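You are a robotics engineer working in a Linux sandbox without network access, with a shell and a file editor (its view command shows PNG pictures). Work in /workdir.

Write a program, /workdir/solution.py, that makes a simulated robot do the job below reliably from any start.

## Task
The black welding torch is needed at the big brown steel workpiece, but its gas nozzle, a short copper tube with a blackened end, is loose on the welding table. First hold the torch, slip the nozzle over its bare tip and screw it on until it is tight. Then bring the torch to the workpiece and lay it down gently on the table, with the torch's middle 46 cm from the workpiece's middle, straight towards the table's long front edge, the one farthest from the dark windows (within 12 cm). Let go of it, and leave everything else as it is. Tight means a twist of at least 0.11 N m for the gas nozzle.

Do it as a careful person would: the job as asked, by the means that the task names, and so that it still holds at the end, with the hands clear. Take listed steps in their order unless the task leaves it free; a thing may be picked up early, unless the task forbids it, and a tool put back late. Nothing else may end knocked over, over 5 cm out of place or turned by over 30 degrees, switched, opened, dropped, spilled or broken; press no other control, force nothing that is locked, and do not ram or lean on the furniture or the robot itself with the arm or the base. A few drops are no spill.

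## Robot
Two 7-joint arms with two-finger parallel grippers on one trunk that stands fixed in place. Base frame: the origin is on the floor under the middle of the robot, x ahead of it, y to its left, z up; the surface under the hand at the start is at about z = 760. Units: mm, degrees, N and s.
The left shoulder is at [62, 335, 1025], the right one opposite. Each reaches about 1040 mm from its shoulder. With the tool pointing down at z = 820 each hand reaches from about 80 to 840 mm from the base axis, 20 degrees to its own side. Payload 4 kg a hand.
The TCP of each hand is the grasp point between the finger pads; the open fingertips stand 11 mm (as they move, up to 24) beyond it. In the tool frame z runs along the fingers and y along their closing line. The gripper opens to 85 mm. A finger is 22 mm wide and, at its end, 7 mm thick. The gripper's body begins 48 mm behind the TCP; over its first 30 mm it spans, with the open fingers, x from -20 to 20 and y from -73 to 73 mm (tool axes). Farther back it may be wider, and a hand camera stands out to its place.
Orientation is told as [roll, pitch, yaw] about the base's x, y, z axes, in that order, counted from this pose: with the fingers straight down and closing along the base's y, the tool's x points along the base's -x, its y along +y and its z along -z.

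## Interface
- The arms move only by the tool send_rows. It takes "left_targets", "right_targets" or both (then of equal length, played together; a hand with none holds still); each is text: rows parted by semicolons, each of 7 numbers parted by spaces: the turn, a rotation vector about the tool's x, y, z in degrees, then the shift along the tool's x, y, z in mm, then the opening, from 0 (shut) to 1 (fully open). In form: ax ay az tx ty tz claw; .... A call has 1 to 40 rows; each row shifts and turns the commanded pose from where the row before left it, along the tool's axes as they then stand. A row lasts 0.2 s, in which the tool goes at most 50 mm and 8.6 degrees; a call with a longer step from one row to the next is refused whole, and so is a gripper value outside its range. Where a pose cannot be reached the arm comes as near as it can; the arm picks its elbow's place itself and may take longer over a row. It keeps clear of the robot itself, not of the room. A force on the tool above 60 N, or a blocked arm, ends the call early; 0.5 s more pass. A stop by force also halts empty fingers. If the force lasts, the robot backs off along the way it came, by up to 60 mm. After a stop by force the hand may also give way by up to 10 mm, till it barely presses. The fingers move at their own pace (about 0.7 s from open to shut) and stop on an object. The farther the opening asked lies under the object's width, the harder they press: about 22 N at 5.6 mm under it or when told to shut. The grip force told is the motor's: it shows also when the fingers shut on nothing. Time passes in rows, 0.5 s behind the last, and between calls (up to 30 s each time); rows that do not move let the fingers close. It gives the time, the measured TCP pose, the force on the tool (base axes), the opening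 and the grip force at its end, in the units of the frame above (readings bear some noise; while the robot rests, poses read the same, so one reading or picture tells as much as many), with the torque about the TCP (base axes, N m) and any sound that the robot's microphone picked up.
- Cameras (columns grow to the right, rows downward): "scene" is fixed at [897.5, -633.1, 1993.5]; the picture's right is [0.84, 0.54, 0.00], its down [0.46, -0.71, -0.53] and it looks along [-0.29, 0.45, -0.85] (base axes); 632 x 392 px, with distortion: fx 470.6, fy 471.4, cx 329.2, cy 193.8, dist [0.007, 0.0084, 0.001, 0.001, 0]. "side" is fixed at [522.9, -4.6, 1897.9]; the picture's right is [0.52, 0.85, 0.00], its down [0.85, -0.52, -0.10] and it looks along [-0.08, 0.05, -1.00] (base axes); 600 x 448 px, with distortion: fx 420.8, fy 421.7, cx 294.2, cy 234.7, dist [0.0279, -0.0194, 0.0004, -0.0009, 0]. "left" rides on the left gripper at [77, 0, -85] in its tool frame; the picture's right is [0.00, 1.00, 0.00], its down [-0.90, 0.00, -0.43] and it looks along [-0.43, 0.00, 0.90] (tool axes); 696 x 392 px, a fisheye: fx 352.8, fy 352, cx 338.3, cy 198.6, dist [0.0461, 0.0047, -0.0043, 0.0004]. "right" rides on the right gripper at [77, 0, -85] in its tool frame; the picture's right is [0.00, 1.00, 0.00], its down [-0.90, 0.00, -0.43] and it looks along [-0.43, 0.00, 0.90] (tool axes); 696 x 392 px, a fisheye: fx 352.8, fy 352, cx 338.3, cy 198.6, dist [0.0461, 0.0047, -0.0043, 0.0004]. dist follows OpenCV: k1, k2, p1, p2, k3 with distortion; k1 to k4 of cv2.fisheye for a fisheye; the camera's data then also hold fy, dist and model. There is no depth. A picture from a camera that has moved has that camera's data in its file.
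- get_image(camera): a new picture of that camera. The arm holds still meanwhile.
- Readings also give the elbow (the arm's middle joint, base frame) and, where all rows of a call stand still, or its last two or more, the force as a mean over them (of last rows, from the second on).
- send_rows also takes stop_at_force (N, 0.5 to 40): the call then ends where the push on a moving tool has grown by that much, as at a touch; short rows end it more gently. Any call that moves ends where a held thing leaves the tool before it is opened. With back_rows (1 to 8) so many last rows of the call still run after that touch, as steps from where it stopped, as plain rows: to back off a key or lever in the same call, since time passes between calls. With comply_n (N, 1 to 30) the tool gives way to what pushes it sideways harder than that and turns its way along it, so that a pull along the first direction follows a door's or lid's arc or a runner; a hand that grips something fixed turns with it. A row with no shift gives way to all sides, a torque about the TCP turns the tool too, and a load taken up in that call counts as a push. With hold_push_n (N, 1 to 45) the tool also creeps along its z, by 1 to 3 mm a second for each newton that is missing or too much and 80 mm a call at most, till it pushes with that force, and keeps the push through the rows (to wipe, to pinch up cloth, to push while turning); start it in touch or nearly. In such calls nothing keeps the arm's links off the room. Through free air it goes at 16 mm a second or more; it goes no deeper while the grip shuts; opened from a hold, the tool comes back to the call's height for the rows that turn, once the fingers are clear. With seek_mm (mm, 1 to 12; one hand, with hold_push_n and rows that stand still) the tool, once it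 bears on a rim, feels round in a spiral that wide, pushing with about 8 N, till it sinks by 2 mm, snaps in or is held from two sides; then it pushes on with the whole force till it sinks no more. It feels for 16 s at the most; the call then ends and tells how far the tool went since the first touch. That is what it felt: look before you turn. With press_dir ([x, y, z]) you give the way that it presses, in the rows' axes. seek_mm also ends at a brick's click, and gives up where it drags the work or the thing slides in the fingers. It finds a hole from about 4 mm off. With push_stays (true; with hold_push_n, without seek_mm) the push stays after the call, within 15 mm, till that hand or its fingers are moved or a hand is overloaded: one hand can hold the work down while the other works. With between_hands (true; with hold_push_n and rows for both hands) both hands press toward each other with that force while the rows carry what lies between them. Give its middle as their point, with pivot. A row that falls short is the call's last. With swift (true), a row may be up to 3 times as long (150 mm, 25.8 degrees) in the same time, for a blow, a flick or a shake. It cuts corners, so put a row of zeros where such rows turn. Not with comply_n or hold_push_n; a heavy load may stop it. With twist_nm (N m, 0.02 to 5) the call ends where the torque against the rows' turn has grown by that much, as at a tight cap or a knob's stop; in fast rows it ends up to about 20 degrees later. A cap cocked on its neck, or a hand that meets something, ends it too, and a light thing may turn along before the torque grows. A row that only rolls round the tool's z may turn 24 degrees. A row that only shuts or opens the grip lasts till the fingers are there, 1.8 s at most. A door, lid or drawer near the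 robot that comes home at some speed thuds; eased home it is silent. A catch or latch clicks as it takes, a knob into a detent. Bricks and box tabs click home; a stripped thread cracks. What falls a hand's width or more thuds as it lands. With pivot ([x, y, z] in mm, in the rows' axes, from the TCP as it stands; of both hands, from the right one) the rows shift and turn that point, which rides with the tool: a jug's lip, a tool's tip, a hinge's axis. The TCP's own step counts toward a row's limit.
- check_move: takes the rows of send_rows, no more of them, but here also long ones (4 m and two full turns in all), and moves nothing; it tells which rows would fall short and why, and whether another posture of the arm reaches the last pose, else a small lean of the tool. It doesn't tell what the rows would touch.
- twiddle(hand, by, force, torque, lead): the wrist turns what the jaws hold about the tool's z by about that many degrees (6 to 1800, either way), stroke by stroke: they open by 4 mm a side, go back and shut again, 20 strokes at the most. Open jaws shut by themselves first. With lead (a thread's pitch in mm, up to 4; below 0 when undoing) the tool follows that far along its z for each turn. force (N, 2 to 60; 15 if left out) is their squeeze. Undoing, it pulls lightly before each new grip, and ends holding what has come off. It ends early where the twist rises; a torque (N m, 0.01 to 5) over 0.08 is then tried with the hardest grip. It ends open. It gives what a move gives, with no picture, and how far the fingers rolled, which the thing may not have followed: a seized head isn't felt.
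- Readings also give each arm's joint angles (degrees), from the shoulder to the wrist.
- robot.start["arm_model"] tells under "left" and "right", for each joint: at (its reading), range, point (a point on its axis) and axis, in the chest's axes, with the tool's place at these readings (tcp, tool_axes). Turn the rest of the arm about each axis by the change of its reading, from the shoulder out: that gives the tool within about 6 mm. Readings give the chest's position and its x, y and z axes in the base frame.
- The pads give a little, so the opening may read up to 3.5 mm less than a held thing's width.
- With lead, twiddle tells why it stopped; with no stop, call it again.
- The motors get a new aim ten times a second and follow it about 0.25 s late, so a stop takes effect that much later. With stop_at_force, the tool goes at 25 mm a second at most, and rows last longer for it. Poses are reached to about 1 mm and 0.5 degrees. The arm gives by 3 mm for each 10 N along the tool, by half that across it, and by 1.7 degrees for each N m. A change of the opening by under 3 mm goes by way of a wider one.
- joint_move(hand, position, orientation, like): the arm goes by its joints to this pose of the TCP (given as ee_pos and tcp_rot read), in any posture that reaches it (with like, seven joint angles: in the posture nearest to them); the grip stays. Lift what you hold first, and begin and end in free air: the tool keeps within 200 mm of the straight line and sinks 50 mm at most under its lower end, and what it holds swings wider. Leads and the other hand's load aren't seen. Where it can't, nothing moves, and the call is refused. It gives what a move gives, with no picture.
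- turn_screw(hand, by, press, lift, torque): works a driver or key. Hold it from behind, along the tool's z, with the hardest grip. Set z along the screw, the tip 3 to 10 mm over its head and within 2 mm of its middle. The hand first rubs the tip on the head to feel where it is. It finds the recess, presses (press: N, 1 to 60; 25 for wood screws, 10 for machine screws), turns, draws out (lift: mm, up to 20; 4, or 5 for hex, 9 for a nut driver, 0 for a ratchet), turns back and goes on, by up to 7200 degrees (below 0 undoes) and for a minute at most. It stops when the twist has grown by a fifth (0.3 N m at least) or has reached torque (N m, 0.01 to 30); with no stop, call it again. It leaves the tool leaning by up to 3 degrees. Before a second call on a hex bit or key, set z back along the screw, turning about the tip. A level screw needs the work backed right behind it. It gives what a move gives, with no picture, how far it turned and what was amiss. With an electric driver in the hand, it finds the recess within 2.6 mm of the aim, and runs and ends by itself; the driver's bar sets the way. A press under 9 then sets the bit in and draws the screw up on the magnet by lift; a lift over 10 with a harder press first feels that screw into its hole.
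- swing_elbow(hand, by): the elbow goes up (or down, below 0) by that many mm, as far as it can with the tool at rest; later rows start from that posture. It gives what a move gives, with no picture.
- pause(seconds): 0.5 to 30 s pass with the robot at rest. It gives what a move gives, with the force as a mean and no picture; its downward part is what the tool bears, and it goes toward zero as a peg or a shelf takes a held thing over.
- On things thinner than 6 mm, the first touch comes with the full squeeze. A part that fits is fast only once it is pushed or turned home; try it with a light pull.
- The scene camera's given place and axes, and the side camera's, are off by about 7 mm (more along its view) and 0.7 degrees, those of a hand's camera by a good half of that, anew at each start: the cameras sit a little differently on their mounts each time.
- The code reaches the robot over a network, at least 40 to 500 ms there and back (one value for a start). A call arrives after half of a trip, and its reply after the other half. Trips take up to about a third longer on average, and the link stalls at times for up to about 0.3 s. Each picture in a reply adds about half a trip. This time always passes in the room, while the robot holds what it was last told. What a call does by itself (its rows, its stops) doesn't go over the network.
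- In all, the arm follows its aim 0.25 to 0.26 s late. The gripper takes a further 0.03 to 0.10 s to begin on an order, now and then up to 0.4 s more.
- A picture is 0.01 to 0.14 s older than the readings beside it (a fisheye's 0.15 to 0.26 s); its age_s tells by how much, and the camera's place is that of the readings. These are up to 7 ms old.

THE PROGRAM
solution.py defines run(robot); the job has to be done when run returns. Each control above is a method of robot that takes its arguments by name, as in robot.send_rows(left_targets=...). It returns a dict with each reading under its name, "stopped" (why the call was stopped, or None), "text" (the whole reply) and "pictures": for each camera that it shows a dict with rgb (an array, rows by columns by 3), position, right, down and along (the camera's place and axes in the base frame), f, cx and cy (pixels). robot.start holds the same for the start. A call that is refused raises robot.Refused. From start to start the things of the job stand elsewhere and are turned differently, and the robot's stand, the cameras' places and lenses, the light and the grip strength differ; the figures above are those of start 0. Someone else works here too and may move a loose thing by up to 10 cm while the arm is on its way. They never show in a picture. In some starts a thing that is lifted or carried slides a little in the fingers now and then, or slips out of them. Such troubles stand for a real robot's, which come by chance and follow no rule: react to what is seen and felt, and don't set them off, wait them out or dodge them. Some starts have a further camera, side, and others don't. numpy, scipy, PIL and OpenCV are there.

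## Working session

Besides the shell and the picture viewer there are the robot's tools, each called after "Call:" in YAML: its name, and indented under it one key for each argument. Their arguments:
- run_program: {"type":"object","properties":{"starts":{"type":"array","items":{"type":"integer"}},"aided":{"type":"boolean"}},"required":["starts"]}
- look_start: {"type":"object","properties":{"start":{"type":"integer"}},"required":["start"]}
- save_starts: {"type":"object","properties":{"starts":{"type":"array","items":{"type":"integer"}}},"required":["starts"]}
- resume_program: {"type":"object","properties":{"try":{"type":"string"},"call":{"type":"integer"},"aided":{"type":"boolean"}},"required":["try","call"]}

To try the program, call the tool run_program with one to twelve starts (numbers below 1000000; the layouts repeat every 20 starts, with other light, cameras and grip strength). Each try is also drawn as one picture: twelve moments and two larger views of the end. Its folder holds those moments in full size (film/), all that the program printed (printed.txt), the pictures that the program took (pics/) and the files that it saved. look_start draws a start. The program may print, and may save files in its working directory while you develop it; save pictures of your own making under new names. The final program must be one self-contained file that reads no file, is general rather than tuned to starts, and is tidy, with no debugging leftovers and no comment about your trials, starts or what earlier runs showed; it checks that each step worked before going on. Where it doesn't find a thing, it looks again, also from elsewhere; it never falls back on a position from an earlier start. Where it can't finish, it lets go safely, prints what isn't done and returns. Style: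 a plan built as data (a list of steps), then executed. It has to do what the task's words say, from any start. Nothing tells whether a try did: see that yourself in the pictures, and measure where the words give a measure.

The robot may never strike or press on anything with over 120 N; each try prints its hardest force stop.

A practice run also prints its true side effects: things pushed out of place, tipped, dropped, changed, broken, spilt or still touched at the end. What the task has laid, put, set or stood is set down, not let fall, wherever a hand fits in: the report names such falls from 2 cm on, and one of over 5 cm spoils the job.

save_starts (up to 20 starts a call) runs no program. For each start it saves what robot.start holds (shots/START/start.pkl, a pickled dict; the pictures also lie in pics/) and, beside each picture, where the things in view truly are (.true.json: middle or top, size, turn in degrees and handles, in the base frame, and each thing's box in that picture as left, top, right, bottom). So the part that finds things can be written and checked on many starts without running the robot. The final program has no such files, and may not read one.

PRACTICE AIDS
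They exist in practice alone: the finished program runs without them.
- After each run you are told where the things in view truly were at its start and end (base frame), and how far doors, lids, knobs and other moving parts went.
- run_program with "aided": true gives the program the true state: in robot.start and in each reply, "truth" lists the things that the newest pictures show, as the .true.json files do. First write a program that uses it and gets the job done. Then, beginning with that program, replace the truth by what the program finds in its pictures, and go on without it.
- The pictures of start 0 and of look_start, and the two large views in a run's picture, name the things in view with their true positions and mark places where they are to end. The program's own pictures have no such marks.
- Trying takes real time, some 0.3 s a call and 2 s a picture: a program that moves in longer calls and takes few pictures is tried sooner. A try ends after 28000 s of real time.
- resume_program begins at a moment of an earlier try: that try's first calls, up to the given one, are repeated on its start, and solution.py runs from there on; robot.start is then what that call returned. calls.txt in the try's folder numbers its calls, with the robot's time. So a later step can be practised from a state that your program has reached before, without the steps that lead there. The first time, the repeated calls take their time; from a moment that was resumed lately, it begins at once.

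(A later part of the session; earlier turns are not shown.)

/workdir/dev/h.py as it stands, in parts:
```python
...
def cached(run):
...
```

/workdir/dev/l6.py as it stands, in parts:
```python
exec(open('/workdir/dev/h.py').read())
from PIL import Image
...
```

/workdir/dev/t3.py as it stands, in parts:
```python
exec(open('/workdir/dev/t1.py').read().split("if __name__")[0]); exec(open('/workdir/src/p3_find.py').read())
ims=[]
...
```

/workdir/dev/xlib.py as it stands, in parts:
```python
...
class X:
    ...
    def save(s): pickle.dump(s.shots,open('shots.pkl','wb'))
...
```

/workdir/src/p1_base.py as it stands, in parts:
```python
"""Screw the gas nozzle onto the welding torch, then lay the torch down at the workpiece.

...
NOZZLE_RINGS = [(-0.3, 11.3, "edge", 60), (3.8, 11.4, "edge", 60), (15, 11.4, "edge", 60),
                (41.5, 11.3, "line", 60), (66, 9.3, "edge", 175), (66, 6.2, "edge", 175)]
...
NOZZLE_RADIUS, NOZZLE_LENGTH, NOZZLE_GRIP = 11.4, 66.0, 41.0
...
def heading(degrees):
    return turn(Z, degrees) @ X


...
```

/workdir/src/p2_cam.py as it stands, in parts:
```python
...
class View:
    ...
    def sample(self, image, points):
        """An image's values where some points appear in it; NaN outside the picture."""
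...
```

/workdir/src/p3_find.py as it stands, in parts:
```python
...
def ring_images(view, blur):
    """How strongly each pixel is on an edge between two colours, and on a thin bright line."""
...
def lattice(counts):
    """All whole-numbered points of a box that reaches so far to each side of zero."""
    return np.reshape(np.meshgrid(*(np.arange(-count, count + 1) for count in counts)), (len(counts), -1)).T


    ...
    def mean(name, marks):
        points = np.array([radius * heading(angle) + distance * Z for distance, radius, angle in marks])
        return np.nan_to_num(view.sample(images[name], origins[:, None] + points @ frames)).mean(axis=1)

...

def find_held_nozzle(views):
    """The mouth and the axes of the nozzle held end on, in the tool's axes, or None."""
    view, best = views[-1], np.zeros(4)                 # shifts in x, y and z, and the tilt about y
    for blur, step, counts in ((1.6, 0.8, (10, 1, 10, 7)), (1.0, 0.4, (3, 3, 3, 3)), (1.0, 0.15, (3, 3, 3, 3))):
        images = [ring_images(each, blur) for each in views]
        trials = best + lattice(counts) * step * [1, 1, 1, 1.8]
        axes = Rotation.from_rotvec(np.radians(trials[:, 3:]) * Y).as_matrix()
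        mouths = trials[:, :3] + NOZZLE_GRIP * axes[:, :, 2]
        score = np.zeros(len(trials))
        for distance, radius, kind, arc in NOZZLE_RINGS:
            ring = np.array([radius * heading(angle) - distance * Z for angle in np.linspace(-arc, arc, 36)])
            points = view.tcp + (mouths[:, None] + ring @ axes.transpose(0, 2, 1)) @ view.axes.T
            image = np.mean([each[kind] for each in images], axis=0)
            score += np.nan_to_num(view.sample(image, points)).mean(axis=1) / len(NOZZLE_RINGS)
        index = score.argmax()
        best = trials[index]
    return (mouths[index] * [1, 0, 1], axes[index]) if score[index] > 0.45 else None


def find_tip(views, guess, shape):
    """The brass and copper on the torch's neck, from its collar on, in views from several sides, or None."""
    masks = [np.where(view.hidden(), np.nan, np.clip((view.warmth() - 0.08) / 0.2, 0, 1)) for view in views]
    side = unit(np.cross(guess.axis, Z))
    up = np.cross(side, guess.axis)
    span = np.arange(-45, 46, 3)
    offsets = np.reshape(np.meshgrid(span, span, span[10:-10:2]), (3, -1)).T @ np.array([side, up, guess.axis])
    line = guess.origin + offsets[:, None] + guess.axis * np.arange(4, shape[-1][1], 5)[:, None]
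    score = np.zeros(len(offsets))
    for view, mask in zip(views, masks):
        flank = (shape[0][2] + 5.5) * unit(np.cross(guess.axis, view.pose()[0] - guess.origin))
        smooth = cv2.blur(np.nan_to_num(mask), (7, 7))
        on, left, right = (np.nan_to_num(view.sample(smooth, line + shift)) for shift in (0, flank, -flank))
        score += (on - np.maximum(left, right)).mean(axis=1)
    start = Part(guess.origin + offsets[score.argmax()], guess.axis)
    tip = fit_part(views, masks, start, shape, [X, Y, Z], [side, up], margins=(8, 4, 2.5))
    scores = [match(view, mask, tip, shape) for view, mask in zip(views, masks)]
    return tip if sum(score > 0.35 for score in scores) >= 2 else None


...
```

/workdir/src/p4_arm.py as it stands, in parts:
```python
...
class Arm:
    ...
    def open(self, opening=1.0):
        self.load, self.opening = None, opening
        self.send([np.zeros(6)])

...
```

```bash
cd /workdir && ls runs | tail -8 && cat dev/rep.py && cat dev/h.py && cat runs/037_start1/printed.txt | cut -c1-260 | head -150
```

```text
034_start2
034_start5
035_start1
036_start0
036_start1
037_start0
037_start1
037_start13
import sys,re,glob,numpy as np
G={0:(652,397),1:(841,341),2:(735,381),3:(760,393),4:(688,349),5:(760,339),6:(816,389),7:(809,337),8:(623,372),9:(688,342),10:(593,396),11:(690,341),12:(822,351),13:(836,338),14:(811,341),15:(634,281),16:(657,281),17:(685,346),18:(721,371),19:(777,370)}
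for d in sorted(sum([glob.glob(f'/workdir/runs/{a}_*') for a in sys.argv[1:]],[])):
    t=open(d+'/printed.txt').read(); k=int(d.split('start')[1]); g=np.array(G[k%20])
    mids=re.findall(r'mid \[([^\]]*)\]',t); m=np.array(eval(mids[-1]))[:2] if mids else g*0
    res=re.findall(r'result (\w+) goal \[([^\]]*)\] clock ([\d.]+)',t)
    print('==',d.split('/')[-1],res and (res[0][0],res[0][2]),'mid-goal',m-g,'est-goal',res and (np.array(res[0][1].split(),float)[:2]-g).round())
    for l in t.split('\n'):
        if l.startswith(('Trouble','Not done','Traceback')) or 'twiddle' in l or 'heard' in l or 'out of reach' in l or ('feel 32' in l and '[0. 0. 0.] -> None' not in l): print('   ',l.strip()[:170])
import pickle,json,sys,time,glob
exec(''.join(open(f).read() for f in sorted(glob.glob('/workdir/src/p[1-5]_*.py'))))
sys.path.insert(0,'/workdir/dev'); from mont import mont
np.set_printoptions(precision=2,suppress=True,linewidth=170)
def load(run,learn=True):
    D=pickle.load(open(f'/workdir/runs/{run}/shots.pkl','rb')); st=D['start']; cams={}; V={}
    if 'left' not in st['pictures'] or 'right' not in st['pictures']: st=pickle.load(open('/workdir/shots/%s/start.pkl'%run.split('start')[1],'rb'))
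    for h in('left','right'):
        tcp=np.array(st[h+'_ee_pos']); A=to_axes(st[h+'_tcp_rot'])
        cams[h]=c=Camera(st['pictures'][h],tcp,A); V[h]=View(c,st['pictures'][h]['rgb'],tcp,A,st[h+'_grip_width'])
    for h in('left','right'):
        c=cams[h]
        if h=='right': c.guide=cams['left']; c.grid=cams['left'].grid
        if learn: c.learn(V[h])
        for s in D['shots']:
            if s['cam']!=h: continue
            d=s['state']; v=V[s['n']]=View(c,s['pic']['rgb'],np.array(d[h+'_ee_pos']),to_axes(d[h+'_tcp_rot']),d[h+'_grip_width']); v.state=d; v.cam=h
            v.truth={t['name']:t for t in d.get('truth') or []}
            if learn: c.learn(v)
    return V
def cached(run):
    import os
    p=f'/tmp/cal_{run}.pkl'
    if os.path.exists(p):
        V=load(run,False); C=pickle.load(open(p,'rb'))
        for h in C: V[h].camera.__dict__.update(C[h])
    else:
        V=load(run); pickle.dump({h:{k:getattr(V[h].camera,k) for k in('mount_error','grid','table_colour')} for h in('left','right')},open(p,'wb'))
    return V
def gam(im,g=0.6): return (255*(np.clip(im,0,255)/255.)**g).astype(np.uint8)
def pix(v,P):
    e,A=v.pose(); return v.camera.pixels((P-e)@A)

GOALS={0:(652,397),1:(841,341),2:(735,381),3:(760,393),4:(688,349),5:(760,339),6:(816,389),7:(809,337),8:(623,372),9:(688,342),10:(593,396),11:(690,341),12:(822,351),13:(836,338),14:(811,341),15:(634,281),16:(657,281),17:(685,346),18:(721,371),19:(777,370)}
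Step: find the workpiece
   # call 0 clock 0.0
   # pic 3 5.1 left G [[615.0, -237.0, 779.0]] mid [521.0, -277.0, 771.0] noz [550.0, 20.0, 793.0] 0
   # find_workpiece [845.7  335.5  760.07]
   # pic 6 8.9 left G [[615.0, -237.0, 779.0]] mid [521.0, -277.0, 771.0] noz [550.0, 20.0, 793.0] 0
   # find_workpiece [820.24 346.   760.09]
   # pic 9 22.8 right G [[615.0, -237.0, 779.0]] mid [521.0, -277.0, 771.0] noz [550.0, 20.0, 793.0] 0
   # find_nozzle (([549.91,  21.23, 793.09]), ([0., 0., 1.]))
   # find_torch None
   # find_torch None
   # find_torch (([ 613.04, -235.24,  778.59]), (-134.4), 'bend', (-1.0))
Step: take the nozzle
   # call 9 clock 22.8
   # pic 12 31.2 left G [[615.0, -237.0, 779.0]] mid [521.0, -277.0, 771.0] noz [550.0, 20.0, 793.0] 0
   # find_nozzle (([549.65,  20.23, 793.28]), ([0., 0., 1.]))
   # pic 15 34.4 left G [[615.0, -237.0, 779.0]] mid [521.0, -277.0, 771.0] noz [550.0, 20.0, 793.0] 0
   # find_nozzle (([549.58,  20.19, 793.4 ]), ([0., 0., 1.]))
Step: hold the torch
   # call 19 clock 47.6
   # pic 22 54.7 right G [[615.0, -237.0, 779.0]] mid [521.0, -277.0, 771.0] noz [468.0, 144.0, 977.0] 89
   # find_torch (([ 616.7 , -235.46,  778.9 ]), (-134.9), 'bend', (-1.0))
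   # pic 25 58.3 right G [[615.0, -237.0, 779.0]] mid [521.0, -277.0, 771.0] noz [468.0, 144.0, 977.0] 89
   # find_torch (([ 616.15, -235.47,  778.9 ]), (-135.0), 'bend', (-1.0))
Step: slip the nozzle over the tip
   # call 29 clock 70.9
   # pic 32 73.1 left G [[618.0, -273.0, 954.0]] mid [578.0, -178.0, 958.0] noz [462.0, 50.0, 966.0] 83 torch in right [12.85  0.08  6.46] ex [-1.   -0.02  0.02] ey [-0.   -0.98  0.2 ]
   # pic 35 77.8 left G [[618.0, -273.0, 954.0]] mid [578.0, -178.0, 958.0] noz [465.0, 53.0, 972.0] 83 torch in right [12.85  0.05  6.36] ex [-1.   -0.02  0.02] ey [-0.   -0.98  0.2 ]
   # find_tip (([467.  , -77.04, 955.67]), ([-0.02,  1.  ,  0.08]))
   # pic 38 82.8 left G [[618.0, -273.0, 954.0]] mid [578.0, -178.0, 958.0] noz [468.0, 23.0, 968.0] 87 torch in right [12.92  0.12  6.34] ex [-1.   -0.02  0.02] ey [-0.   -0.98  0.2 ]
   # find_tip (([467.15, -75.87, 955.39]), ([-0.01,  1.  ,  0.08]))
   # pic 41 87.1 left G [[618.0, -273.0, 954.0]] mid [578.0, -178.0, 958.0] noz [470.0, 24.0, 963.0] 86 torch in right [12.92  0.12  6.34] ex [-1.   -0.02  0.02] ey [-0.   -0.98  0.2 ]
   # find_tip (([466.9 , -75.38, 955.53]), ([-0.01,  1.  ,  0.08]))
   # find_held_nozzle None
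Trouble: the nozzle sits badly in the fingers
   # pic 47 102.2 right G [[613.0, -240.0, 779.0]] mid [516.0, -273.0, 771.0] noz [467.0, 24.0, 963.0] 86
   # find_torch (([ 613.8 , -238.86,  778.89]), (-139.1), 'bend', (-1.0))
   # 49 113.7 joint_move left ['heard: thud, thud', 'stopped (left hand): the held thing left the tool [367.2, 54.0, 933.8] [-0.4, 0.8, -0.3]
Trouble while freeing the hands: the nozzle slipped out of the left hand
Step: find the nozzle
   # call 52 clock 117.5
   # pic 55 132.2 left G [[613.0, -240.0, 779.0]] mid [516.0, -273.0, 771.0] noz [383.0, 68.0, 771.0] 90
   # find_nozzle (([382.79,  67.45, 771.72]), ([ 0.3 , -0.96,  0.  ]))
Step: stand the nozzle up
   # call 55 clock 132.2
   # pic 58 140.7 left G [[613.0, -240.0, 779.0]] mid [516.0, -273.0, 771.0] noz [383.0, 68.0, 771.0] 90
   # find_nozzle (([383.54,  67.78, 771.66]), ([ 0.3 , -0.95,  0.  ]))
   # pic 61 143.9 left G [[613.0, -240.0, 779.0]] mid [516.0, -273.0, 771.0] noz [383.0, 68.0, 771.0] 90
   # find_nozzle (([383.47,  67.58, 771.65]), ([ 0.32, -0.95,  0.  ]))
Trouble: the nozzle slipped out of the left hand
Step: find the nozzle
   # call 66 clock 152.8
   # pic 69 160.4 left G [[613.0, -240.0, 779.0]] mid [516.0, -273.0, 771.0] noz [389.0, 116.0, 771.0] 90
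   # find_nozzle (([388.13, 114.59, 771.63]), ([ 0.48, -0.88,  0.  ]))
Step: stand the nozzle up
   # call 69 clock 160.4
   # pic 72 168.9 left G [[613.0, -240.0, 779.0]] mid [516.0, -273.0, 771.0] noz [389.0, 116.0, 771.0] 90
   # find_nozzle (([388.48, 115.21, 771.57]), ([ 0.5 , -0.87,  0.  ]))
   # pic 75 172.3 left G [[613.0, -240.0, 779.0]] mid [516.0, -273.0, 771.0] noz [389.0, 116.0, 771.0] 90
   # find_nozzle (([388.33, 115.45, 771.58]), ([ 0.5 , -0.87,  0.  ]))
   # 78 179.2 send_rows left ['heard: thud'] [390.7, 115.0, 911.5] [-0.2, -0.6, -1.1]
Trouble: the nozzle slipped out of the left hand
Step: find the nozzle
   # call 80 clock 181.5
   # pic 83 189.1 left G [[613.0, -240.0, 779.0]] mid [516.0, -273.0, 771.0] noz [298.0, 161.0, 771.0] 90
   # find_nozzle (([298.93, 159.63, 771.55]), ([ 0.86, -0.52,  0.  ]))
Step: stand the nozzle up
   # call 83 clock 189.1
   # pic 86 197.9 left G [[613.0, -240.0, 779.0]] mid [516.0, -273.0, 771.0] noz [298.0, 161.0, 771.0] 90
   # find_nozzle (([298.27, 160.03, 771.54]), ([ 0.87, -0.5 ,  0.  ]))
   # pic 89 201.1 left G [[613.0, -240.0, 779.0]] mid [516.0, -273.0, 771.0] noz [298.0, 161.0, 771.0] 90
   # find_nozzle (([297.96, 160.22, 771.55]), ([ 0.87, -0.5 ,  0.  ]))
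Step: take the nozzle
   # call 98 clock 224.5
   # pic 101 230.7 left G [[613.0, -240.0, 779.0]] mid [516.0, -273.0, 771.0] noz [570.0, 80.0, 793.0] 0
   # find_nozzle (([569.92,  80.02, 793.18]), ([0., 0., 1.]))
   # pic 104 234.6 left G [[613.0, -240.0, 779.0]] mid [516.0, -273.0, 771.0] noz [570.0, 80.0, 793.0] 0
   # find_nozzle (([569.4 ,  79.69, 793.2 ]), ([0., 0., 1.]))
Step: hold the torch
   # call 108 clock 247.3
   # pic 111 254.3 right G [[613.0, -240.0, 779.0]] mid [516.0, -273.0, 771.0] noz [469.0, 183.0, 979.0] 91 noz in left [-1.31  0.05 10.21]
   # find_torch (([ 614.35, -238.84,  778.7 ]), (-139.4), 'bend', (-1.0))
   # pic 114 257.8 right G [[613.0, -240.0, 779.0]] mid [516.0, -273.0, 771.0] noz [469.0, 183.0, 979.0] 91 noz in left [-1.31  0.05 10.21]
   # find_torch (([ 614.06, -238.93,  778.7 ]), (-139.5), 'bend', (-1.0))
   # 117 265.5 send_rows right ['stopped in row 8 (right hand): the held thing left the tool [605.6, -249.6, 919.7] [-0.2, 0.5, 2.9]
Trouble: the torch slipped out of the right hand
Step: find the torch
   # call 118 clock 267.1
   # pic 121 273.1 right G [[611.0, -242.0, 779.0]] mid [512.0, -269.0, 770.0] noz [469.0, 183.0, 979.0] 91 noz in left [-1.31  0.05 10.21]
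   # find_torch (([ 608.64, -238.26,  778.7 ]), (-141.3), 'bend', (-1.0))
Step: hold the torch
   # call 121 clock 273.1
   # pic 124 280.1 right G [[611.0, -242.0, 779.0]] mid [512.0, -269.0, 770.0] noz [469.0, 183.0, 979.0] 91 noz in left [-1.31  0.05 10.21]
   # find_torch (([ 612.77, -240.16,  778.7 ]), (-142.5), 'bend', (-1.0))
   # pic 127 283.4 right G [[611.0, -242.0, 779.0]] mid [512.0, -269.0, 770.0] noz [469.0, 183.0, 979.0] 91 noz in left [-1.31  0.05 10.21]
   # find_torch (([ 612.49, -240.42,  778.7 ]), (-142.7), 'bend', (-1.0))
Step: slip the nozzle over the tip
   # call 131 clock 295.8
   # pic 134 298.1 left G [[622.0, -272.0, 954.0]] mid [581.0, -178.0, 959.0] noz [464.0, 89.0, 972.0] 85 noz in left [-2.34 -0.04 10.5 ] torch in right [16.69 -0.44  6.01] ex [-1.   -0.02  0.  ] ey [-0.   -0.98  0.21]
   # pic 137 303.6 left G [[622.0, -272.0, 954.0]] mid [581.0, -178.0, 959.0] noz [466.0, 91.0, 980.0] 83 noz in left [-1.7   0.34  9.99] torch in right [16.62 -0.5   6.03] ex [-1.   -0.02  0.  ] ey [-0.   -0.98  0.21]
   # find_tip (([469.12, -78.85, 958.68]), ([-0.01,  1.  ,  0.08]))
   # pic 140 308.3 left G [[622.0, -272.0, 954.0]] mid [581.0, -178.0, 959.0] noz [468.0, 60.0, 970.0] 85 noz in left [-1.56 -0.15 10.56] torch in right [16.62 -0.5   6.03] ex [-1.   -0.02  0.  ] ey [-0.   -0.98  0.21]
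   # find_tip (([469.49, -77.83, 958.35]), ([-0.01,  1.  ,  0.08]))
   # pic 143 312.5 left G [[622.0, -272.0, 954.0]] mid [581.0, -178.0, 959.0] noz [467.0, 61.0, 970.0] 85 noz in left [ 0.78 -0.3  10.08] torch in right [16.62 -0.5   6.03] ex [-1.   -0.02  0.  ] ey [-0.   -0.98  0.21]
   # find_tip (([469.43, -77.72, 958.39]), ([-0.01,  1.  ,  0.08]))
   # find_held_nozzle (([-0.23,  0.  , 43.31]), ([0.05, 0.  , 1.  ]))
   # feel 32.0 25.0 [0. 0. 0.] -> None [-0.22  0.05 -0.05]
   # feel 8.2 -5.0 [0. 0. 0.] -> 3.0 [ 1.33  1.63 -0.05]
   # feel 3.6 10.3 [0. 0. 0.] -> 7.5 [ 0.86 -2.67 -2.18]
Step: screw the nozzle tight
   # call 169 clock 356.5
   # 171 397.7 twiddle left ['fingers rolled: 338.0', 'strokes: 4', 'stopped: the twist at the wrist rose to the torque asked for'] [468.0, -31.3, 959.7] [-0.5, 0.2, -0.2]
Step: pass the torch to the left hand
   # call 173 clock 400.4
   # pic 180 417.2 right G [[592.0, 10.0, 779.0]] mid [582.0, 112.0, 774.0] noz [515.0, 274.0, 772.0] 95
   # find_torch (([592.84,   9.33, 778.83]), (118.5), 'bend', (-1.0))
Step: lay the torch down at the workpiece
   # call 180 clock 417.2
   # pic 184 428.4 left G [[592.0, 10.0, 779.0]] mid [582.0, 112.0, 774.0] noz [515.0, 274.0, 772.0] 95
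   # find_torch (([593.03,   9.02, 778.83]), (118.5), 'bend', (-1.0))
   # pic 187 432.3 left G [[592.0, 10.0, 779.0]] mid [582.0, 112.0, 774.0] noz [515.0, 274.0, 772.0] 95
   # find_torch (([592.57,   9.57, 778.84]), (118.1), 'bend', (-1.0))
   # 191 447.1 send_rows left ["stopped in row 6 (left hand): touch [636.3, 120.2, 824.6] [0.1, -8.2, -10.5]
   # 193 452.9 send_rows left ["stopped in row 19 (left hand): touch [737.5, 114.7, 790.7] [-0.4, -3.2, -5.9]
   # pic 197 457.2 left G [[745.0, 86.0, 779.0]] mid [753.0, 188.0, 774.0] noz [716.0, 359.0, 772.0] 95
   # find_torch (([745.1 ,  85.92, 778.83]), (108.0), 'bend', (-1.0))
Step: lay the torch down at the workpiece
   # call 197 clock 457.2
   # pic 200 462.6 left G [[745.0, 86.0, 779.0]] mid [753.0, 188.0, 774.0] noz [716.0, 359.0, 772.0] 95
   # find_torch (([744.53,  85.27, 778.82]), (107.5), 'bend', (-1.0))
   # pic 203 467.5 left G [[745.0, 86.0, 779.0]] mid [753.0, 188.0, 774.0] noz [716.0, 359.0, 772.0] 95
   # find_torch (([746.16,  85.55, 778.83]), (107.4), 'bend', (-1.0))
   # pic 213 495.6 left G [[780.0, 240.0, 779.0]] mid [788.0, 342.0, 774.0] noz [753.0, 513.0, 772.0] 95
   # find_torch (([779.76, 239.39, 778.82]), (107.2), 'bend', (-1.0))
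   # result True goal [832.97 341.63 760.08] clock 495.6 calls 213
   # calib left [-1.41  2.21 -4.66  0.31 -0.82  0.27] [494.47 104.72  -0.05 760.32]
   # calib right [-2.49  2.93 -7.9  -0.12  0.01  0.3 ] [494.55 104.77  -0.06 760.33]
```

```bash
cd /workdir && sed -n 187,213p runs/037_start1/log.txt | cut -c1-260; echo; grep -n "touch\|as much" runs/037_start0/log.txt | cut -c1-260; echo; grep -n "as much" runs/037_start13/log.txt | cut -c1-260; ls runs/037_start0 runs/037_start0/film
```

```text
187 432.3 get_image left p[587.1, 23.4, 837.5] r[-0.1, -0.2, 118.4] F[-0.2, 0.2, 0.2] T[0.02, 0.01, 0.03] w85.2,85.3 J[29.5, 51.6, -1.4, 64.9, 1.4, 63.7, 30.6] E[348.4, 173.3, 1284.4] []
188 438.3 send_rows left p[585.7, 24.6, 782.7] r[0.0, -0.3, 117.9] F[-0.3, 0.3, -0.3] T[-0.02, -0.01, 0.01] w69.2,85.3 J[29.4, 55.4, -1.6, 67.8, 1.8, 57.0, 30.8] E[362.8, 164.4, 1265.7] []
189 440.0 send_rows left p[585.8, 23.3, 783.0] r[0.1, -0.3, 118.2] F[-1.09, -0.57, 0.47] T[0.25, 0.09, 0.12] w37.5,85.3 J[29.4, 55.5, -1.6, 67.5, 1.7, 57.3, 30.6] E[367.0, 165.6, 1264.0] []
190 441.0 send_rows left p[585.5, 23.6, 819.4] r[-0.1, -0.1, 118.4] F[0.9, -3.1, -9.9] T[-0.14, -0.11, 0.22] w37.0,85.3 J[29.4, 52.4, -1.8, 66.6, 1.7, 61.0, 30.4] E[350.9, 171.1, 1280.4] []
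191 447.1 send_rows left p[636.3, 120.2, 824.6] r[0.7, 0.3, 110.7] F[0.1, -8.2, -10.5] T[-0.03, -0.03, -0.01] w37.0,85.3 J[17.3, 53.1, -4.8, 64.3, 3.6, 63.1, 47.4] E[380.8, 235.8, 1278.2] ["stopped in row 6 (left hand): the force on the tool changed by as much
192 448.2 send_rows left p[682.5, 126.5, 833.7] r[0.2, -0.3, 104.8] F[-0.7, -10.5, -11.4] T[-0.07, 0.0, 0.03] w37.0,85.3 J[16.0, 58.7, -5.6, 50.2, 5.2, 71.6, 54.6] E[405.8, 234.2, 1246.5] []
193 452.9 send_rows left p[737.5, 114.7, 790.7] r[-0.1, -1.0, 105.6] F[-0.4, -3.2, -5.9] T[0.03, -0.02, 0.09] w37.0,85.3 J[17.1, 73.3, -4.5, 25.3, 5.3, 82.0, 55.2] E[446.1, 216.4, 1145.6] ["stopped in row 19 (left hand): the force on the tool changed by as muc
194 454.5 send_rows left p[737.3, 115.0, 790.7] r[-0.1, -1.3, 105.9] F[-0.09, -0.42, -1.0] T[0.0, -0.01, -0.02] w85.4,85.3 J[17.2, 73.5, -4.4, 24.8, 5.4, 82.5, 54.9] E[446.8, 215.4, 1143.7] []
195 456.1 send_rows left p[717.8, 126.2, 909.0] r[-0.3, -1.1, 105.4] F[0.0, -0.8, -0.2] T[0.0, 0.05, 0.0] w85.4,85.3 J[16.6, 63.5, -4.9, 25.6, 5.4, 91.3, 55.9] E[421.2, 225.1, 1212.9] []
196 457.2 pause left p[717.4, 126.4, 909.0] r[-0.2, -1.2, 105.4] F[0.12, -0.01, -0.06] T[-0.03, 0.0, -0.02] w85.4,85.3 J[16.7, 63.6, -4.8, 25.5, 5.5, 91.4, 55.9] E[421.2, 225.1, 1212.9] []
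197 457.2 get_image left p[717.4, 126.4, 909.0] r[-0.2, -1.2, 105.4] F[0.0, -0.5, -0.2] T[-0.03, 0.0, -0.02] w85.4,85.3 J[16.7, 63.6, -4.8, 25.5, 5.5, 91.4, 55.9] E[421.2, 225.1, 1212.9] []
198 461.5 joint_move left p[699.2, 84.1, 923.1] r[0.2, 0.0, 107.9] F[0.8, 0.4, 0.6] T[0.03, 0.0, 0.0] w85.4,85.3 J[23.9, 61.9, 14.7, 26.5, -13.0, 92.5, 54.7] E[402.3, 182.4, 1218.0] []
199 462.6 pause left p[699.2, 84.1, 923.4] r[0.2, 0.0, 107.9] F[-0.17, 0.04, 0.03] T[0.01, 0.01, -0.01] w85.4,85.3 J[23.9, 61.9, 14.6, 26.4, -13.0, 92.5, 54.7] E[405.5, 184.2, 1222.6] []
200 462.6 get_image left p[699.2, 84.1, 923.4] r[0.2, 0.0, 107.9] F[0.7, -0.3, 0.0] T[0.01, 0.01, -0.01] w85.4,85.3 J[23.9, 61.9, 14.6, 26.4, -13.0, 92.5, 54.7] E[405.5, 184.2, 1222.6] []
201 466.5 send_rows left p[741.2, 102.3, 838.2] r[0.1, 0.0, 107.9] F[0.1, 0.4, -0.2] T[0.01, 0.01, -0.03] w85.4,85.3 J[20.0, 73.7, 13.9, 15.3, -13.4, 91.5, 55.8] E[442.8, 199.7, 1142.4] []
202 467.5 pause left p[741.3, 102.2, 838.4] r[0.0, 0.1, 107.8] F[0.42, 0.07, -0.14] T[0.0, 0.01, 0.01] w85.4,85.3 J[20.0, 73.5, 13.9, 15.7, -13.4, 91.2, 55.9] E[441.5, 196.3, 1144.8] []
203 467.5 get_image left p[741.3, 102.2, 838.4] r[0.0, 0.1, 107.8] F[0.4, -0.2, -0.5] T[0.0, 0.01, 0.01] w85.4,85.3 J[20.0, 73.5, 13.9, 15.7, -13.4, 91.2, 55.9] E[441.5, 196.3, 1144.8] []
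204 474.5 send_rows left p[741.4, 98.8, 780.7] r[-0.3, 0.1, 107.4] F[0.4, -0.1, 0.8] T[0.01, 0.0, -0.02] w69.1,85.3 J[21.0, 74.9, 13.4, 23.3, -12.9, 82.2, 56.9] E[440.8, 188.7, 1131.0] []
205 476.2 send_rows left p[741.4, 97.6, 782.9] r[-0.3, 0.2, 107.5] F[-2.22, 0.02, 2.24] T[0.01, 0.0, 0.05] w37.4,85.3 J[21.0, 75.0, 13.4, 22.7, -13.0, 82.6, 56.7] E[442.6, 189.2, 1131.6] []
206 477.4 send_rows left p[681.4, 109.9, 815.9] r[0.3, 0.5, 107.0] F[-1.0, -10.2, -10.1] T[-0.13, -0.02, -0.06] w36.9,85.3 J[24.5, 60.1, 14.6, 50.9, -14.0, 70.3, 60.7] E[394.7, 184.7, 1233.0] []
207 485.4 send_rows left p[718.6, 289.8, 835.0] r[0.1, 0.3, 104.6] F[-0.8, -9.0, -11.3] T[-0.13, -0.04, -0.02] w36.9,85.3 J[7.6, 59.0, 12.3, 49.3, -11.3, 72.6, 77.6] E[421.3, 286.8, 1239.4] []
208 486.4 send_rows left p[716.4, 270.3, 833.3] r[-0.6, 0.1, 105.5] F[0.3, -4.0, -10.5] T[-0.2, -0.05, 0.17] w36.9,85.3 J[9.8, 58.5, 12.5, 51.0, -11.1, 70.9, 74.9] E[416.1, 273.3, 1243.5] []
209 490.9 send_rows left p[776.2, 262.2, 789.0] r[-0.9, -1.1, 106.0] F[-1.7, -4.2, -5.6] T[0.45, 0.03, 0.41] w36.9,85.3 J[8.1, 74.2, 12.9, 23.3, -11.1, 82.5, 70.8] E[461.6, 278.3, 1136.6] []
210 492.8 send_rows left p[776.3, 262.4, 788.9] r[-0.8, -1.0, 106.1] F[-0.13, -0.43, -0.78] T[-0.03, 0.01, -0.01] w85.2,85.3 J[8.0, 74.4, 12.7, 23.0, -11.1, 82.8, 70.7] E[460.4, 276.6, 1138.4] []
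211 494.5 send_rows left p[753.0, 268.1, 914.8] r[-1.0, -0.3, 105.6] F[0.2, 0.2, -0.6] T[0.0, -0.03, -0.03] w85.2,85.3 J[7.5, 63.5, 11.8, 24.4, -9.9, 91.7, 71.7] E[437.8, 284.8, 1209.1] []
212 495.6 pause left p[752.6, 268.0, 915.3] r[-1.0, -0.4, 105.6] F[-0.1, -0.34, -0.16] T[-0.01, 0.0, 0.03] w85.2,85.3 J[7.5, 63.5, 11.8, 24.4, -9.9, 91.7, 71.8] E[433.5, 284.5, 1211.6] []
213 495.6 get_image left p[752.6, 268.0, 915.3] r[-1.0, -0.4, 105.6] F[1.3, -0.4, 0.1] T[-0.01, 0.0, 0.03] w85.2,85.3 J[7.5, 63.5, 11.8, 24.4, -9.9, 91.7, 71.8] E[433.5, 284.5, 1211.6] []

89:89 234.1 send_rows left p[598.9, 67.6, 821.3] r[0.7, 0.7, 114.5] F[0.2, -6.5, -11.0] T[-0.12, -0.05, 0.02] w36.7,85.3 J[23.8, 51.2, -3.1, 69.2, 1.8, 59.6, 38.9] E[363.8, 200.9, 1290.2] ["stopped in row 4 (left hand): the force on the tool changed by as much
105:105 276.3 send_rows left p[650.5, 302.1, 826.3] r[0.9, 0.9, 104.9] F[-0.7, -6.1, -10.4] T[-0.11, -0.07, 0.11] w36.5,85.3 J[8.9, 50.3, 14.0, 70.6, -13.5, 61.2, 81.9] E[380.2, 285.6, 1290.8] ["stopped in row 13 (left hand): the force on the tool changed by a

37:37 74.7 send_rows left p[572.0, 96.4, 796.0] r[0.1, 64.8, 84.7] F[-0.6, -0.2, 1.0] T[-0.02, 0.0, 0.0] w21.1,85.1 J[-17.1, 68.2, -21.5, 84.0, -51.9, 59.8, 140.8] E[429.9, 449.9, 1183.0] ["stopped in row 7 (left hand): the force on the tool changed by as much
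120:120 273.7 send_rows left p[618.4, 69.1, 822.5] r[0.8, 0.5, 114.9] F[0.7, -6.6, -9.5] T[-0.12, -0.03, 0.05] w37.2,85.2 J[26.7, 53.3, 4.9, 64.1, -5.4, 63.0, 43.8] E[364.8, 182.3, 1277.5] ["stopped in row 4 (left hand): the force on the tool changed by as muc
runs/037_start0:
calls.txt
film
film.png
log.txt
pics
printed.txt
shots.pkl
solution.py
state_0.pkl
state_19.pkl
state_29.pkl
state_67.pkl
state_71.pkl
state_78.pkl
state_9.pkl
state_95.pkl

runs/037_start0/film:
00_0s.png
01_34s.png
02_46s.png
03_65s.png
04_78s.png
05_95s.png
06_107s.png
07_130s.png
08_147s.png
09_211s.png
10_240s.png
11_286s.png
```

```bash
cd /workdir && python3 - <<'E'
from PIL import Image
ims=[Image.open(f'runs/037_start0/film/{n}') for n in ('09_211s.png','10_240s.png','11_286s.png')]
print([i.size for i in ims])
W=sum(i.size[0] for i in ims); H=ims[0].size[1]
m=Image.new('RGB',(W,H)); x=0
for i in ims: m.paste(i,(x,0)); x+=i.size[0]
m.save('dev/a.png')
E
sed -n 84,112p runs/037_start0/log.txt | cut -c1-150
```

```text
[(640, 400), (640, 400), (640, 400)]
84 221.5 pause left p[592.6, 18.2, 838.3] r[0.1, 0.0, 119.7] F[0.12, 0.21, -0.13] T[-0.01, -0.03, -0.01] w84.5,85.3 J[30.0, 52.4, -0.4, 62.9, 0.3, 64.
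85 221.5 get_image left p[592.6, 18.2, 838.3] r[0.1, 0.0, 119.7] F[-0.1, -0.8, -0.2] T[-0.01, -0.03, -0.01] w84.5,85.3 J[30.0, 52.4, -0.4, 62.9, 0.3, 
86 227.1 send_rows left p[590.5, 19.9, 782.6] r[0.1, -0.1, 119.7] F[-0.8, -0.3, 0.7] T[0.0, -0.02, -0.01] w68.9,85.3 J[29.9, 56.1, -0.6, 66.1, 0.5, 57
87 228.9 send_rows left p[590.8, 18.8, 782.9] r[0.1, 0.0, 119.7] F[-0.03, -1.76, -0.02] T[0.14, 0.0, 0.08] w37.6,85.3 J[30.0, 56.1, -0.6, 65.9, 0.5, 5
88 230.2 send_rows left p[591.2, 17.1, 820.5] r[0.2, 0.1, 119.8] F[0.3, -4.2, -9.2] T[-0.08, -0.05, 0.09] w37.1,85.3 J[29.9, 53.4, -0.8, 64.2, 0.5, 62
89 234.1 send_rows left p[598.9, 67.6, 821.3] r[0.7, 0.7, 114.5] F[0.2, -6.5, -11.0] T[-0.12, -0.05, 0.02] w36.7,85.3 J[23.8, 51.2, -3.1, 69.2, 1.8, 5
90 235.8 send_rows left p[648.6, 39.8, 835.4] r[-0.3, -0.1, 106.3] F[0.1, -1.3, -9.7] T[-0.15, -0.07, 0.37] w36.7,85.3 J[24.7, 58.4, -4.2, 50.4, 4.1, 
91 239.4 send_rows left p[654.1, 34.8, 785.6] r[-0.3, -0.8, 106.2] F[0.2, -0.2, -5.1] T[0.2, -0.06, 0.51] w37.3,85.3 J[25.3, 63.2, -3.8, 49.5, 4.5, 67
92 241.4 send_rows left p[653.7, 34.9, 786.2] r[-0.3, -0.8, 106.3] F[0.14, -0.52, -1.57] T[-0.02, 0.01, 0.05] w85.4,85.3 J[25.3, 63.0, -3.8, 49.7, 4.5
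93 243.4 send_rows left p[653.7, 34.6, 908.1] r[0.0, -0.1, 105.3] F[0.1, -0.1, -0.3] T[-0.01, -0.03, -0.02] w85.0,85.3 J[24.9, 56.9, -4.9, 40.2, 4.2, 
94 244.7 pause left p[653.9, 34.7, 908.1] r[0.0, -0.2, 105.3] F[-0.17, 0.08, 0.2] T[-0.03, 0.01, 0.02] w85.0,85.3 J[24.9, 56.9, -4.9, 40.2, 4.2, 83.2,
95 244.7 get_image left p[653.9, 34.7, 908.1] r[0.0, -0.2, 105.3] F[-0.2, 0.5, -0.3] T[-0.03, 0.01, 0.02] w85.0,85.3 J[24.9, 56.9, -4.9, 40.2, 4.2, 83
96 249.0 joint_move left p[658.8, -2.8, 923.5] r[-0.2, -0.1, 107.7] F[0.2, -0.1, 0.5] T[-0.04, -0.02, -0.01] w85.4,85.3 J[32.6, 61.7, 17.0, 27.2, -14.
97 250.2 pause left p[658.9, -2.6, 923.2] r[-0.2, -0.1, 107.7] F[0.18, 0.23, 0.06] T[0.0, 0.0, -0.01] w85.1,85.3 J[32.6, 61.6, 17.0, 27.3, -14.7, 92.0
98 250.2 get_image left p[658.9, -2.6, 923.2] r[-0.2, -0.1, 107.7] F[-0.3, 0.2, 0.3] T[0.0, 0.0, -0.01] w85.1,85.3 J[32.6, 61.6, 17.0, 27.3, -14.7, 92
99 253.8 send_rows left p[653.8, 29.6, 839.7] r[0.3, 0.4, 107.8] F[0.1, -0.2, 0.8] T[-0.04, 0.06, 0.0] w85.1,85.3 J[31.8, 59.9, 15.5, 46.9, -14.3, 74.
100 255.0 pause left p[653.5, 30.1, 839.0] r[0.3, 0.3, 107.8] F[-0.1, 0.12, -0.18] T[0.0, 0.02, -0.02] w84.8,85.3 J[31.8, 59.9, 15.5, 47.1, -14.4, 74.
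101 255.0 get_image left p[653.5, 30.1, 839.0] r[0.3, 0.3, 107.8] F[0.7, 0.4, -0.6] T[0.0, 0.02, -0.02] w84.8,85.3 J[31.8, 59.9, 15.5, 47.1, -14.4, 74
102 260.9 send_rows left p[654.5, 30.3, 781.2] r[0.1, -0.4, 107.8] F[-0.6, 0.2, 0.0] T[0.01, -0.02, -0.05] w68.9,85.3 J[32.0, 63.9, 14.9, 49.3, -14.1,
103 262.3 send_rows left p[654.7, 30.0, 783.1] r[0.0, -0.2, 107.8] F[0.56, 0.03, 1.66] T[-0.05, 0.0, -0.01] w37.5,85.3 J[32.0, 63.7, 14.9, 49.4, -14.1
104 263.6 send_rows left p[643.6, 32.5, 819.2] r[0.4, -0.3, 107.9] F[0.3, -4.8, -10.1] T[-0.08, -0.05, 0.19] w37.0,85.3 J[33.0, 59.8, 16.4, 51.2, -15.
105 276.3 send_rows left p[650.5, 302.1, 826.3] r[0.9, 0.9, 104.9] F[-0.7, -6.1, -10.4] T[-0.11, -0.07, 0.11] w36.5,85.3 J[8.9, 50.3, 14.0, 70.6, -13.
106 277.5 send_rows left p[652.8, 270.4, 835.5] r[-0.3, -0.2, 105.4] F[0.2, -3.0, -10.3] T[-0.22, -0.08, 0.22] w36.5,85.3 J[13.1, 49.8, 14.7, 70.0, -1
107 280.9 send_rows left p[656.8, 269.4, 788.1] r[-0.7, -0.7, 105.6] F[0.9, -2.7, -5.5] T[0.17, -0.08, 0.35] w37.2,85.3 J[13.1, 53.7, 14.0, 71.4, -12.
108 282.7 send_rows left p[657.1, 269.3, 787.8] r[-0.6, -0.4, 105.5] F[0.17, -0.21, -1.39] T[-0.01, 0.01, -0.03] w85.2,85.3 J[12.8, 53.8, 13.7, 71.2, 
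109 284.4 send_rows left p[658.7, 271.7, 910.4] r[-0.7, -0.4, 105.5] F[-0.1, 0.5, -0.4] T[-0.01, 0.03, -0.03] w85.2,85.3 J[12.2, 45.8, 13.9, 63.2, -9.
110 285.7 pause left p[658.6, 271.3, 909.3] r[-0.6, -0.4, 105.5] F[-0.04, -0.29, -0.09] T[0.0, -0.01, -0.03] w84.9,85.3 J[12.2, 45.8, 13.9, 63.2, -9.9
111 285.7 get_image left p[658.6, 271.3, 909.3] r[-0.6, -0.4, 105.5] F[0.2, -0.5, -0.3] T[0.0, -0.01, -0.03] w84.9,85.3 J[12.2, 45.8, 13.9, 63.2, -9.9
```

View /workdir/dev/a.png

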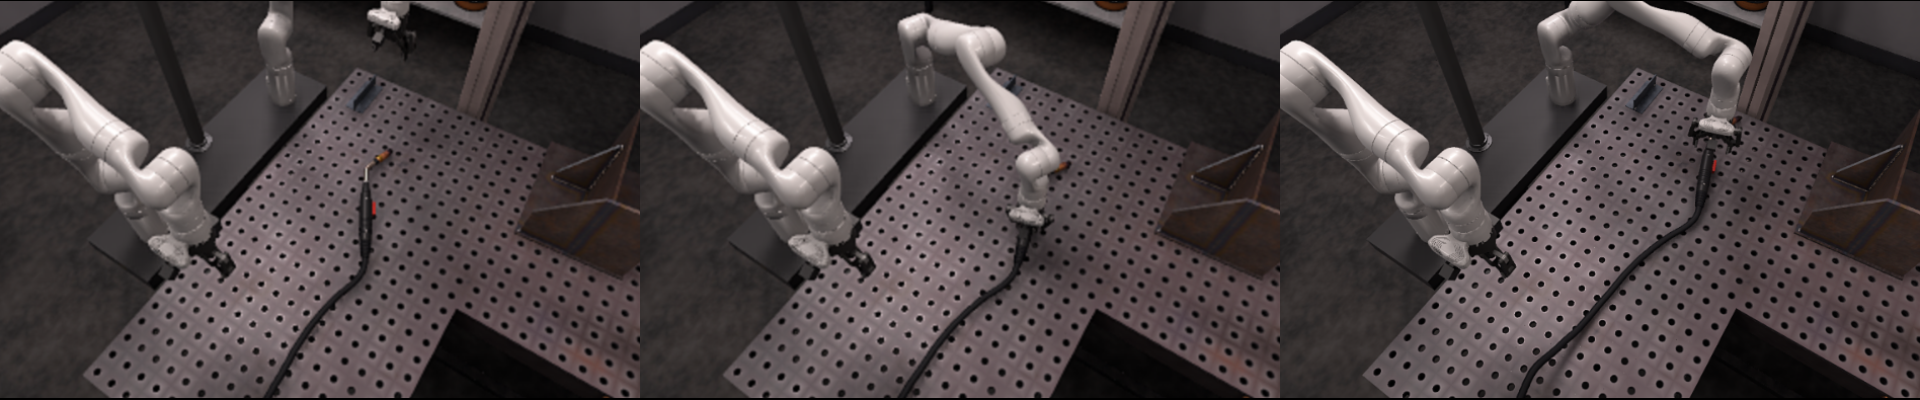

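```bash
cd /workdir && python3 - <<'E'
import re
s=open('src/p3_find.py').read()
old=s[s.index('def find_held_nozzle'):s.index('def find_tip')]
new='''def find_held_nozzle(views):
    """The mouth and the axes of the nozzle held end on, in the tool's axes, or None."""
    view, best = views[-1], np.array([0.0, 0.0, 20.0, 0.0])          # shifts in x, y and z, and the tilt about y
    for blur, step, counts in ((1.6, 0.8, (10, 0, 36, 7)), (1.0, 0.4, (3, 3, 3, 3)), (1.0, 0.15, (3, 3, 3, 3))):
        images = [ring_images(each, blur) for each in views]
        trials = best + lattice(counts) * step * [1, 1, 1, 1.8]
        axes = Rotation.from_rotvec(np.radians(trials[:, 3:]) * Y).as_matrix()
        mouths = trials[:, :3] + NOZZLE_GRIP * axes[:, :, 2]
        score = np.zeros(len(trials))
        for distance, radius, kind, arc in NOZZLE_RINGS:
            ring = np.array([radius * heading(angle) - distance * Z for angle in np.linspace(-arc, arc, 36)])
            points = view.tcp + (mouths[:, None] + ring @ axes.transpose(0, 2, 1)) @ view.axes.T
            image = np.mean([each[kind] for each in images], axis=0)
            score += np.nan_to_num(view.sample(image, points)).mean(axis=1) / len(NOZZLE_RINGS)
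        index = score.argmax()
        best = trials[index]
    return (mouths[index] * [1, 0, 1], axes[index]) if score[index] > 0.45 else None


'''
open('src/p3_find.py','w').write(s.replace(old,new))
E
cat > dev/l7.py <<'E'
import sys; exec(open('/workdir/dev/h.py').read())
import inspect
src=open('/workdir/src/p3_find.py').read(); src=src[src.index('def find_held_nozzle'):src.index('def find_tip')]
exec(src.replace("return (mouths[index] * [1, 0, 1], axes[index]) if score[index] > 0.45 else None","return mouths[index], axes[index], score[index]"))
for run in sys.argv[1:]:
    V=cached(run)
    for n,v in V.items():
        if isinstance(n,str) or v.cam!='left' or v.width>30 or 'gas nozzle' not in v.truth: continue
        t=v.axes.T@(np.array(v.truth['gas nozzle']['centre'])-v.tcp)
        if np.linalg.norm(t)>70: continue
        t0=time.time(); m,A,s=find_held_nozzle([v])
        print(run,n,'w',v.width,'true centre',t,'found',m-33*A[:,2],'tilt',round(np.degrees(A[0,2]),1),'score',round(s,2),'t',round(time.time()-t0,1),flush=True)
E
ls runs | grep -E "^03[0-7]" | tr '\n' ' '; nproc; timeout 550 python3 dev/l7.py 037_start1 037_start13 037_start0
```

```text
030_start16 031_start17 032_start18 033_start19 034_start1 034_start2 034_start5 035_start1 036_start0 036_start1 037_start0 037_start1 037_start13 2
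037_start1 32 w 19.8 true centre [-3.74 -0.95 48.72] found [-3.8   0.25 50.45] tilt 0.7 score 0.53 t 2.2
037_start1 35 w 19.8 true centre [-2.98 -0.7  48.98] found [-3.45  0.25 48.9 ] tilt 0.0 score 0.55 t 2.7
037_start1 38 w 19.8 true centre [-3.52 -1.28 49.22] found [-3.94  0.15 50.35] tilt 1.2 score 0.53 t 2.6
037_start1 41 w 19.5 true centre [-3.02 -0.56 49.54] found [-3.55  0.15 51.14] tilt 2.2 score 0.57 t 2.0
037_start1 134 w 21.2 true centre [-2.34 -0.04 10.5 ] found [-1.47  0.65 10.3 ] tilt 2.0 score 0.55 t 2.2
037_start1 137 w 21.2 true centre [-1.7   0.34  9.99] found [-1.65  0.55  9.85] tilt 1.4 score 0.6 t 2.4
037_start1 140 w 21.2 true centre [-1.56 -0.15 10.56] found [-1.62  0.4  10.05] tilt 2.0 score 0.58 t 2.7
037_start1 143 w 21.2 true centre [ 0.78 -0.3  10.08] found [-3.56 -0.55 53.48] tilt -11.9 score 0.55 t 2.4
037_start13 63 w 21.5 true centre [ 0.34 -0.26  8.25] found [0.58 0.55 8.85] tilt 0.5 score 0.55 t 2.4
037_start13 66 w 21.5 true centre [0.58 0.48 7.56] found [0.4 0.4 8.4] tilt 0.0 score 0.62 t 2.5
037_start13 69 w 21.5 true centre [0.65 0.36 7.66] found [0.71 0.25 8.15] tilt 0.4 score 0.54 t 2.5
037_start13 72 w 21.5 true centre [ 0.74 -0.64  7.96] found [0.75 0.15 8.7 ] tilt 0.7 score 0.57 t 2.1
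037_start0 32 w 22.7 true centre [ 0.88 -0.22  8.91] found [0.76 0.8  9.15] tilt 0.4 score 0.55 t 2.0
037_start0 35 w 22.7 true centre [ 0.49 -0.49  9.33] found [0.5  0.8  8.85] tilt 0.0 score 0.62 t 2.2
037_start0 38 w 22.7 true centre [0.22 0.07 8.94] found [0.94 0.55 8.45] tilt 0.3 score 0.57 t 2.4
037_start0 41 w 22.7 true centre [ 0.21 -0.47  8.89] found [0.48 0.55 9.65] tilt 0.9 score 0.56 t 2.4
```

```bash
cd /workdir && cat > dev/l7.py <<'E'
import sys; exec(open('/workdir/dev/h.py').read())
src=open('/workdir/src/p3_find.py').read(); src=src[src.index('def find_held_nozzle'):src.index('def find_tip')]
src=src.replace("        index = score.argmax()\n","        index = score.argmax()\n        if step==0.8: prof=[score[abs(trials[:,2]-z)<4].max() for z in range(-4,49,8)]\n")
exec(src.replace("return (mouths[index] * [1, 0, 1], axes[index]) if score[index] > 0.45 else None","return mouths[index], axes[index], score[index],np.array(prof)"))
for run in sys.argv[1:]:
    try: V=cached(run)
    except Exception as e: print(run,e); continue
    L=[]
    for n,v in V.items():
        if isinstance(n,str) or v.cam!='left' or v.width>30: continue
        t=v.axes.T@(np.array(v.truth['gas nozzle']['centre'])-v.tcp) if 'gas nozzle' in v.truth else np.zeros(3)
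        L.append(v)
        for vs in ([[v]]+([L[-3:]] if len(L)%4==0 else [])):
            m,A,s,p=find_held_nozzle(vs)
            print(run,n,len(vs),'true z',round(t[2],1),'found',m-33*A[:,2],'tilt',round(np.degrees(A[0,2]),1),'score',round(s,2),p,flush=True)
E
(timeout 570 python3 dev/l7.py 037_start1 030_start16 031_start17 032_start18 > /tmp/a1.txt &  timeout 570 python3 dev/l7.py 033_start19 034_start1 034_start2 034_start5 > /tmp/a2.txt; wait); cat /tmp/a1.txt /tmp/a2.txt
```

```text
037_start1 32 1 true z 48.7 found [-3.8   0.25 50.45] tilt 0.7 score 0.53 [0.46 0.49 0.51 0.54 0.57 0.58 0.58]
037_start1 35 1 true z 49.0 found [-3.45  0.25 48.9 ] tilt 0.0 score 0.55 [0.44 0.42 0.48 0.55 0.56 0.61 0.61]
037_start1 38 1 true z 49.2 found [-3.94  0.15 50.35] tilt 1.2 score 0.53 [0.42 0.42 0.43 0.5  0.54 0.58 0.58]
037_start1 41 1 true z 49.5 found [-3.55  0.15 51.14] tilt 2.2 score 0.57 [0.48 0.52 0.55 0.57 0.6  0.61 0.62]
037_start1 41 3 true z 49.5 found [-3.75  0.25 50.1 ] tilt 0.7 score 0.53 [0.43 0.42 0.48 0.54 0.56 0.59 0.59]
037_start1 134 1 true z 10.5 found [-1.47  0.65 10.3 ] tilt 2.0 score 0.55 [0.54 0.56 0.53 0.47 0.47 0.48 0.42]
037_start1 137 1 true z 10.0 found [-1.65  0.55  9.85] tilt 1.4 score 0.6 [0.58 0.62 0.6  0.48 0.48 0.48 0.37]
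037_start1 140 1 true z 10.6 found [-1.62  0.4  10.05] tilt 2.0 score 0.58 [0.59 0.62 0.58 0.49 0.51 0.52 0.51]
037_start1 143 1 true z 10.1 found [-3.56 -0.55 53.48] tilt -11.9 score 0.55 [0.6  0.62 0.6  0.6  0.61 0.61 0.62]
037_start1 143 3 true z 10.1 found [-1.64  0.4  10.39] tilt 2.6 score 0.52 [0.54 0.57 0.56 0.48 0.48 0.49 0.46]
030_start16 [Errno 2] No such file or directory: '/workdir/runs/030_start16/shots.pkl'
031_start17 [Errno 2] No such file or directory: '/workdir/runs/031_start17/shots.pkl'
032_start18 [Errno 2] No such file or directory: '/workdir/runs/032_start18/shots.pkl'
033_start19 [Errno 2] No such file or directory: '/workdir/runs/033_start19/shots.pkl'
034_start1 45 1 true z 9.7 found [-3.64  0.55 10.1 ] tilt 0.4 score 0.55 [0.56 0.57 0.53 0.45 0.45 0.45 0.44]
034_start1 48 1 true z 9.5 found [-3.09  0.55  9.05] tilt -0.3 score 0.61 [0.62 0.63 0.59 0.47 0.46 0.38 0.37]
034_start2 45 1 true z 8.0 found [-0.16  0.8   9.25] tilt 1.0 score 0.53 [0.55 0.56 0.52 0.46 0.43 0.42 0.39]
034_start2 48 1 true z 8.6 found [-0.5   0.65  8.75] tilt 0.0 score 0.59 [0.62 0.61 0.57 0.47 0.45 0.45 0.35]
034_start2 51 1 true z 8.0 found [0.06 0.4  8.25] tilt 0.4 score 0.55 [0.61 0.6  0.55 0.48 0.49 0.5  0.52]
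034_start2 54 1 true z 8.6 found [-0.16  0.4   9.1 ] tilt 1.0 score 0.54 [0.59 0.61 0.55 0.5  0.5  0.5  0.51]
034_start2 54 3 true z 8.6 found [-0.11  0.4   8.55] tilt 0.3 score 0.55 [0.61 0.6  0.55 0.46 0.46 0.46 0.41]
034_start5 32 1 true z 8.0 found [-0.91  0.65  8.3 ] tilt 0.3 score 0.54 [0.55 0.56 0.51 0.46 0.44 0.44 0.39]
034_start5 35 1 true z 8.0 found [-0.94  0.55  7.7 ] tilt -0.3 score 0.61 [0.62 0.62 0.6  0.47 0.46 0.42 0.33]
034_start5 38 1 true z 8.0 found [-0.55  0.4   7.35] tilt 0.0 score 0.58 [0.61 0.61 0.56 0.5  0.51 0.52 0.53]
034_start5 41 1 true z 7.6 found [-0.89  0.4   8.15] tilt 0.4 score 0.57 [0.61 0.6  0.59 0.58 0.59 0.6  0.6 ]
034_start5 41 3 true z 7.6 found [-0.65  0.4   7.45] tilt 0.0 score 0.58 [0.6  0.61 0.57 0.48 0.48 0.47 0.44]
```

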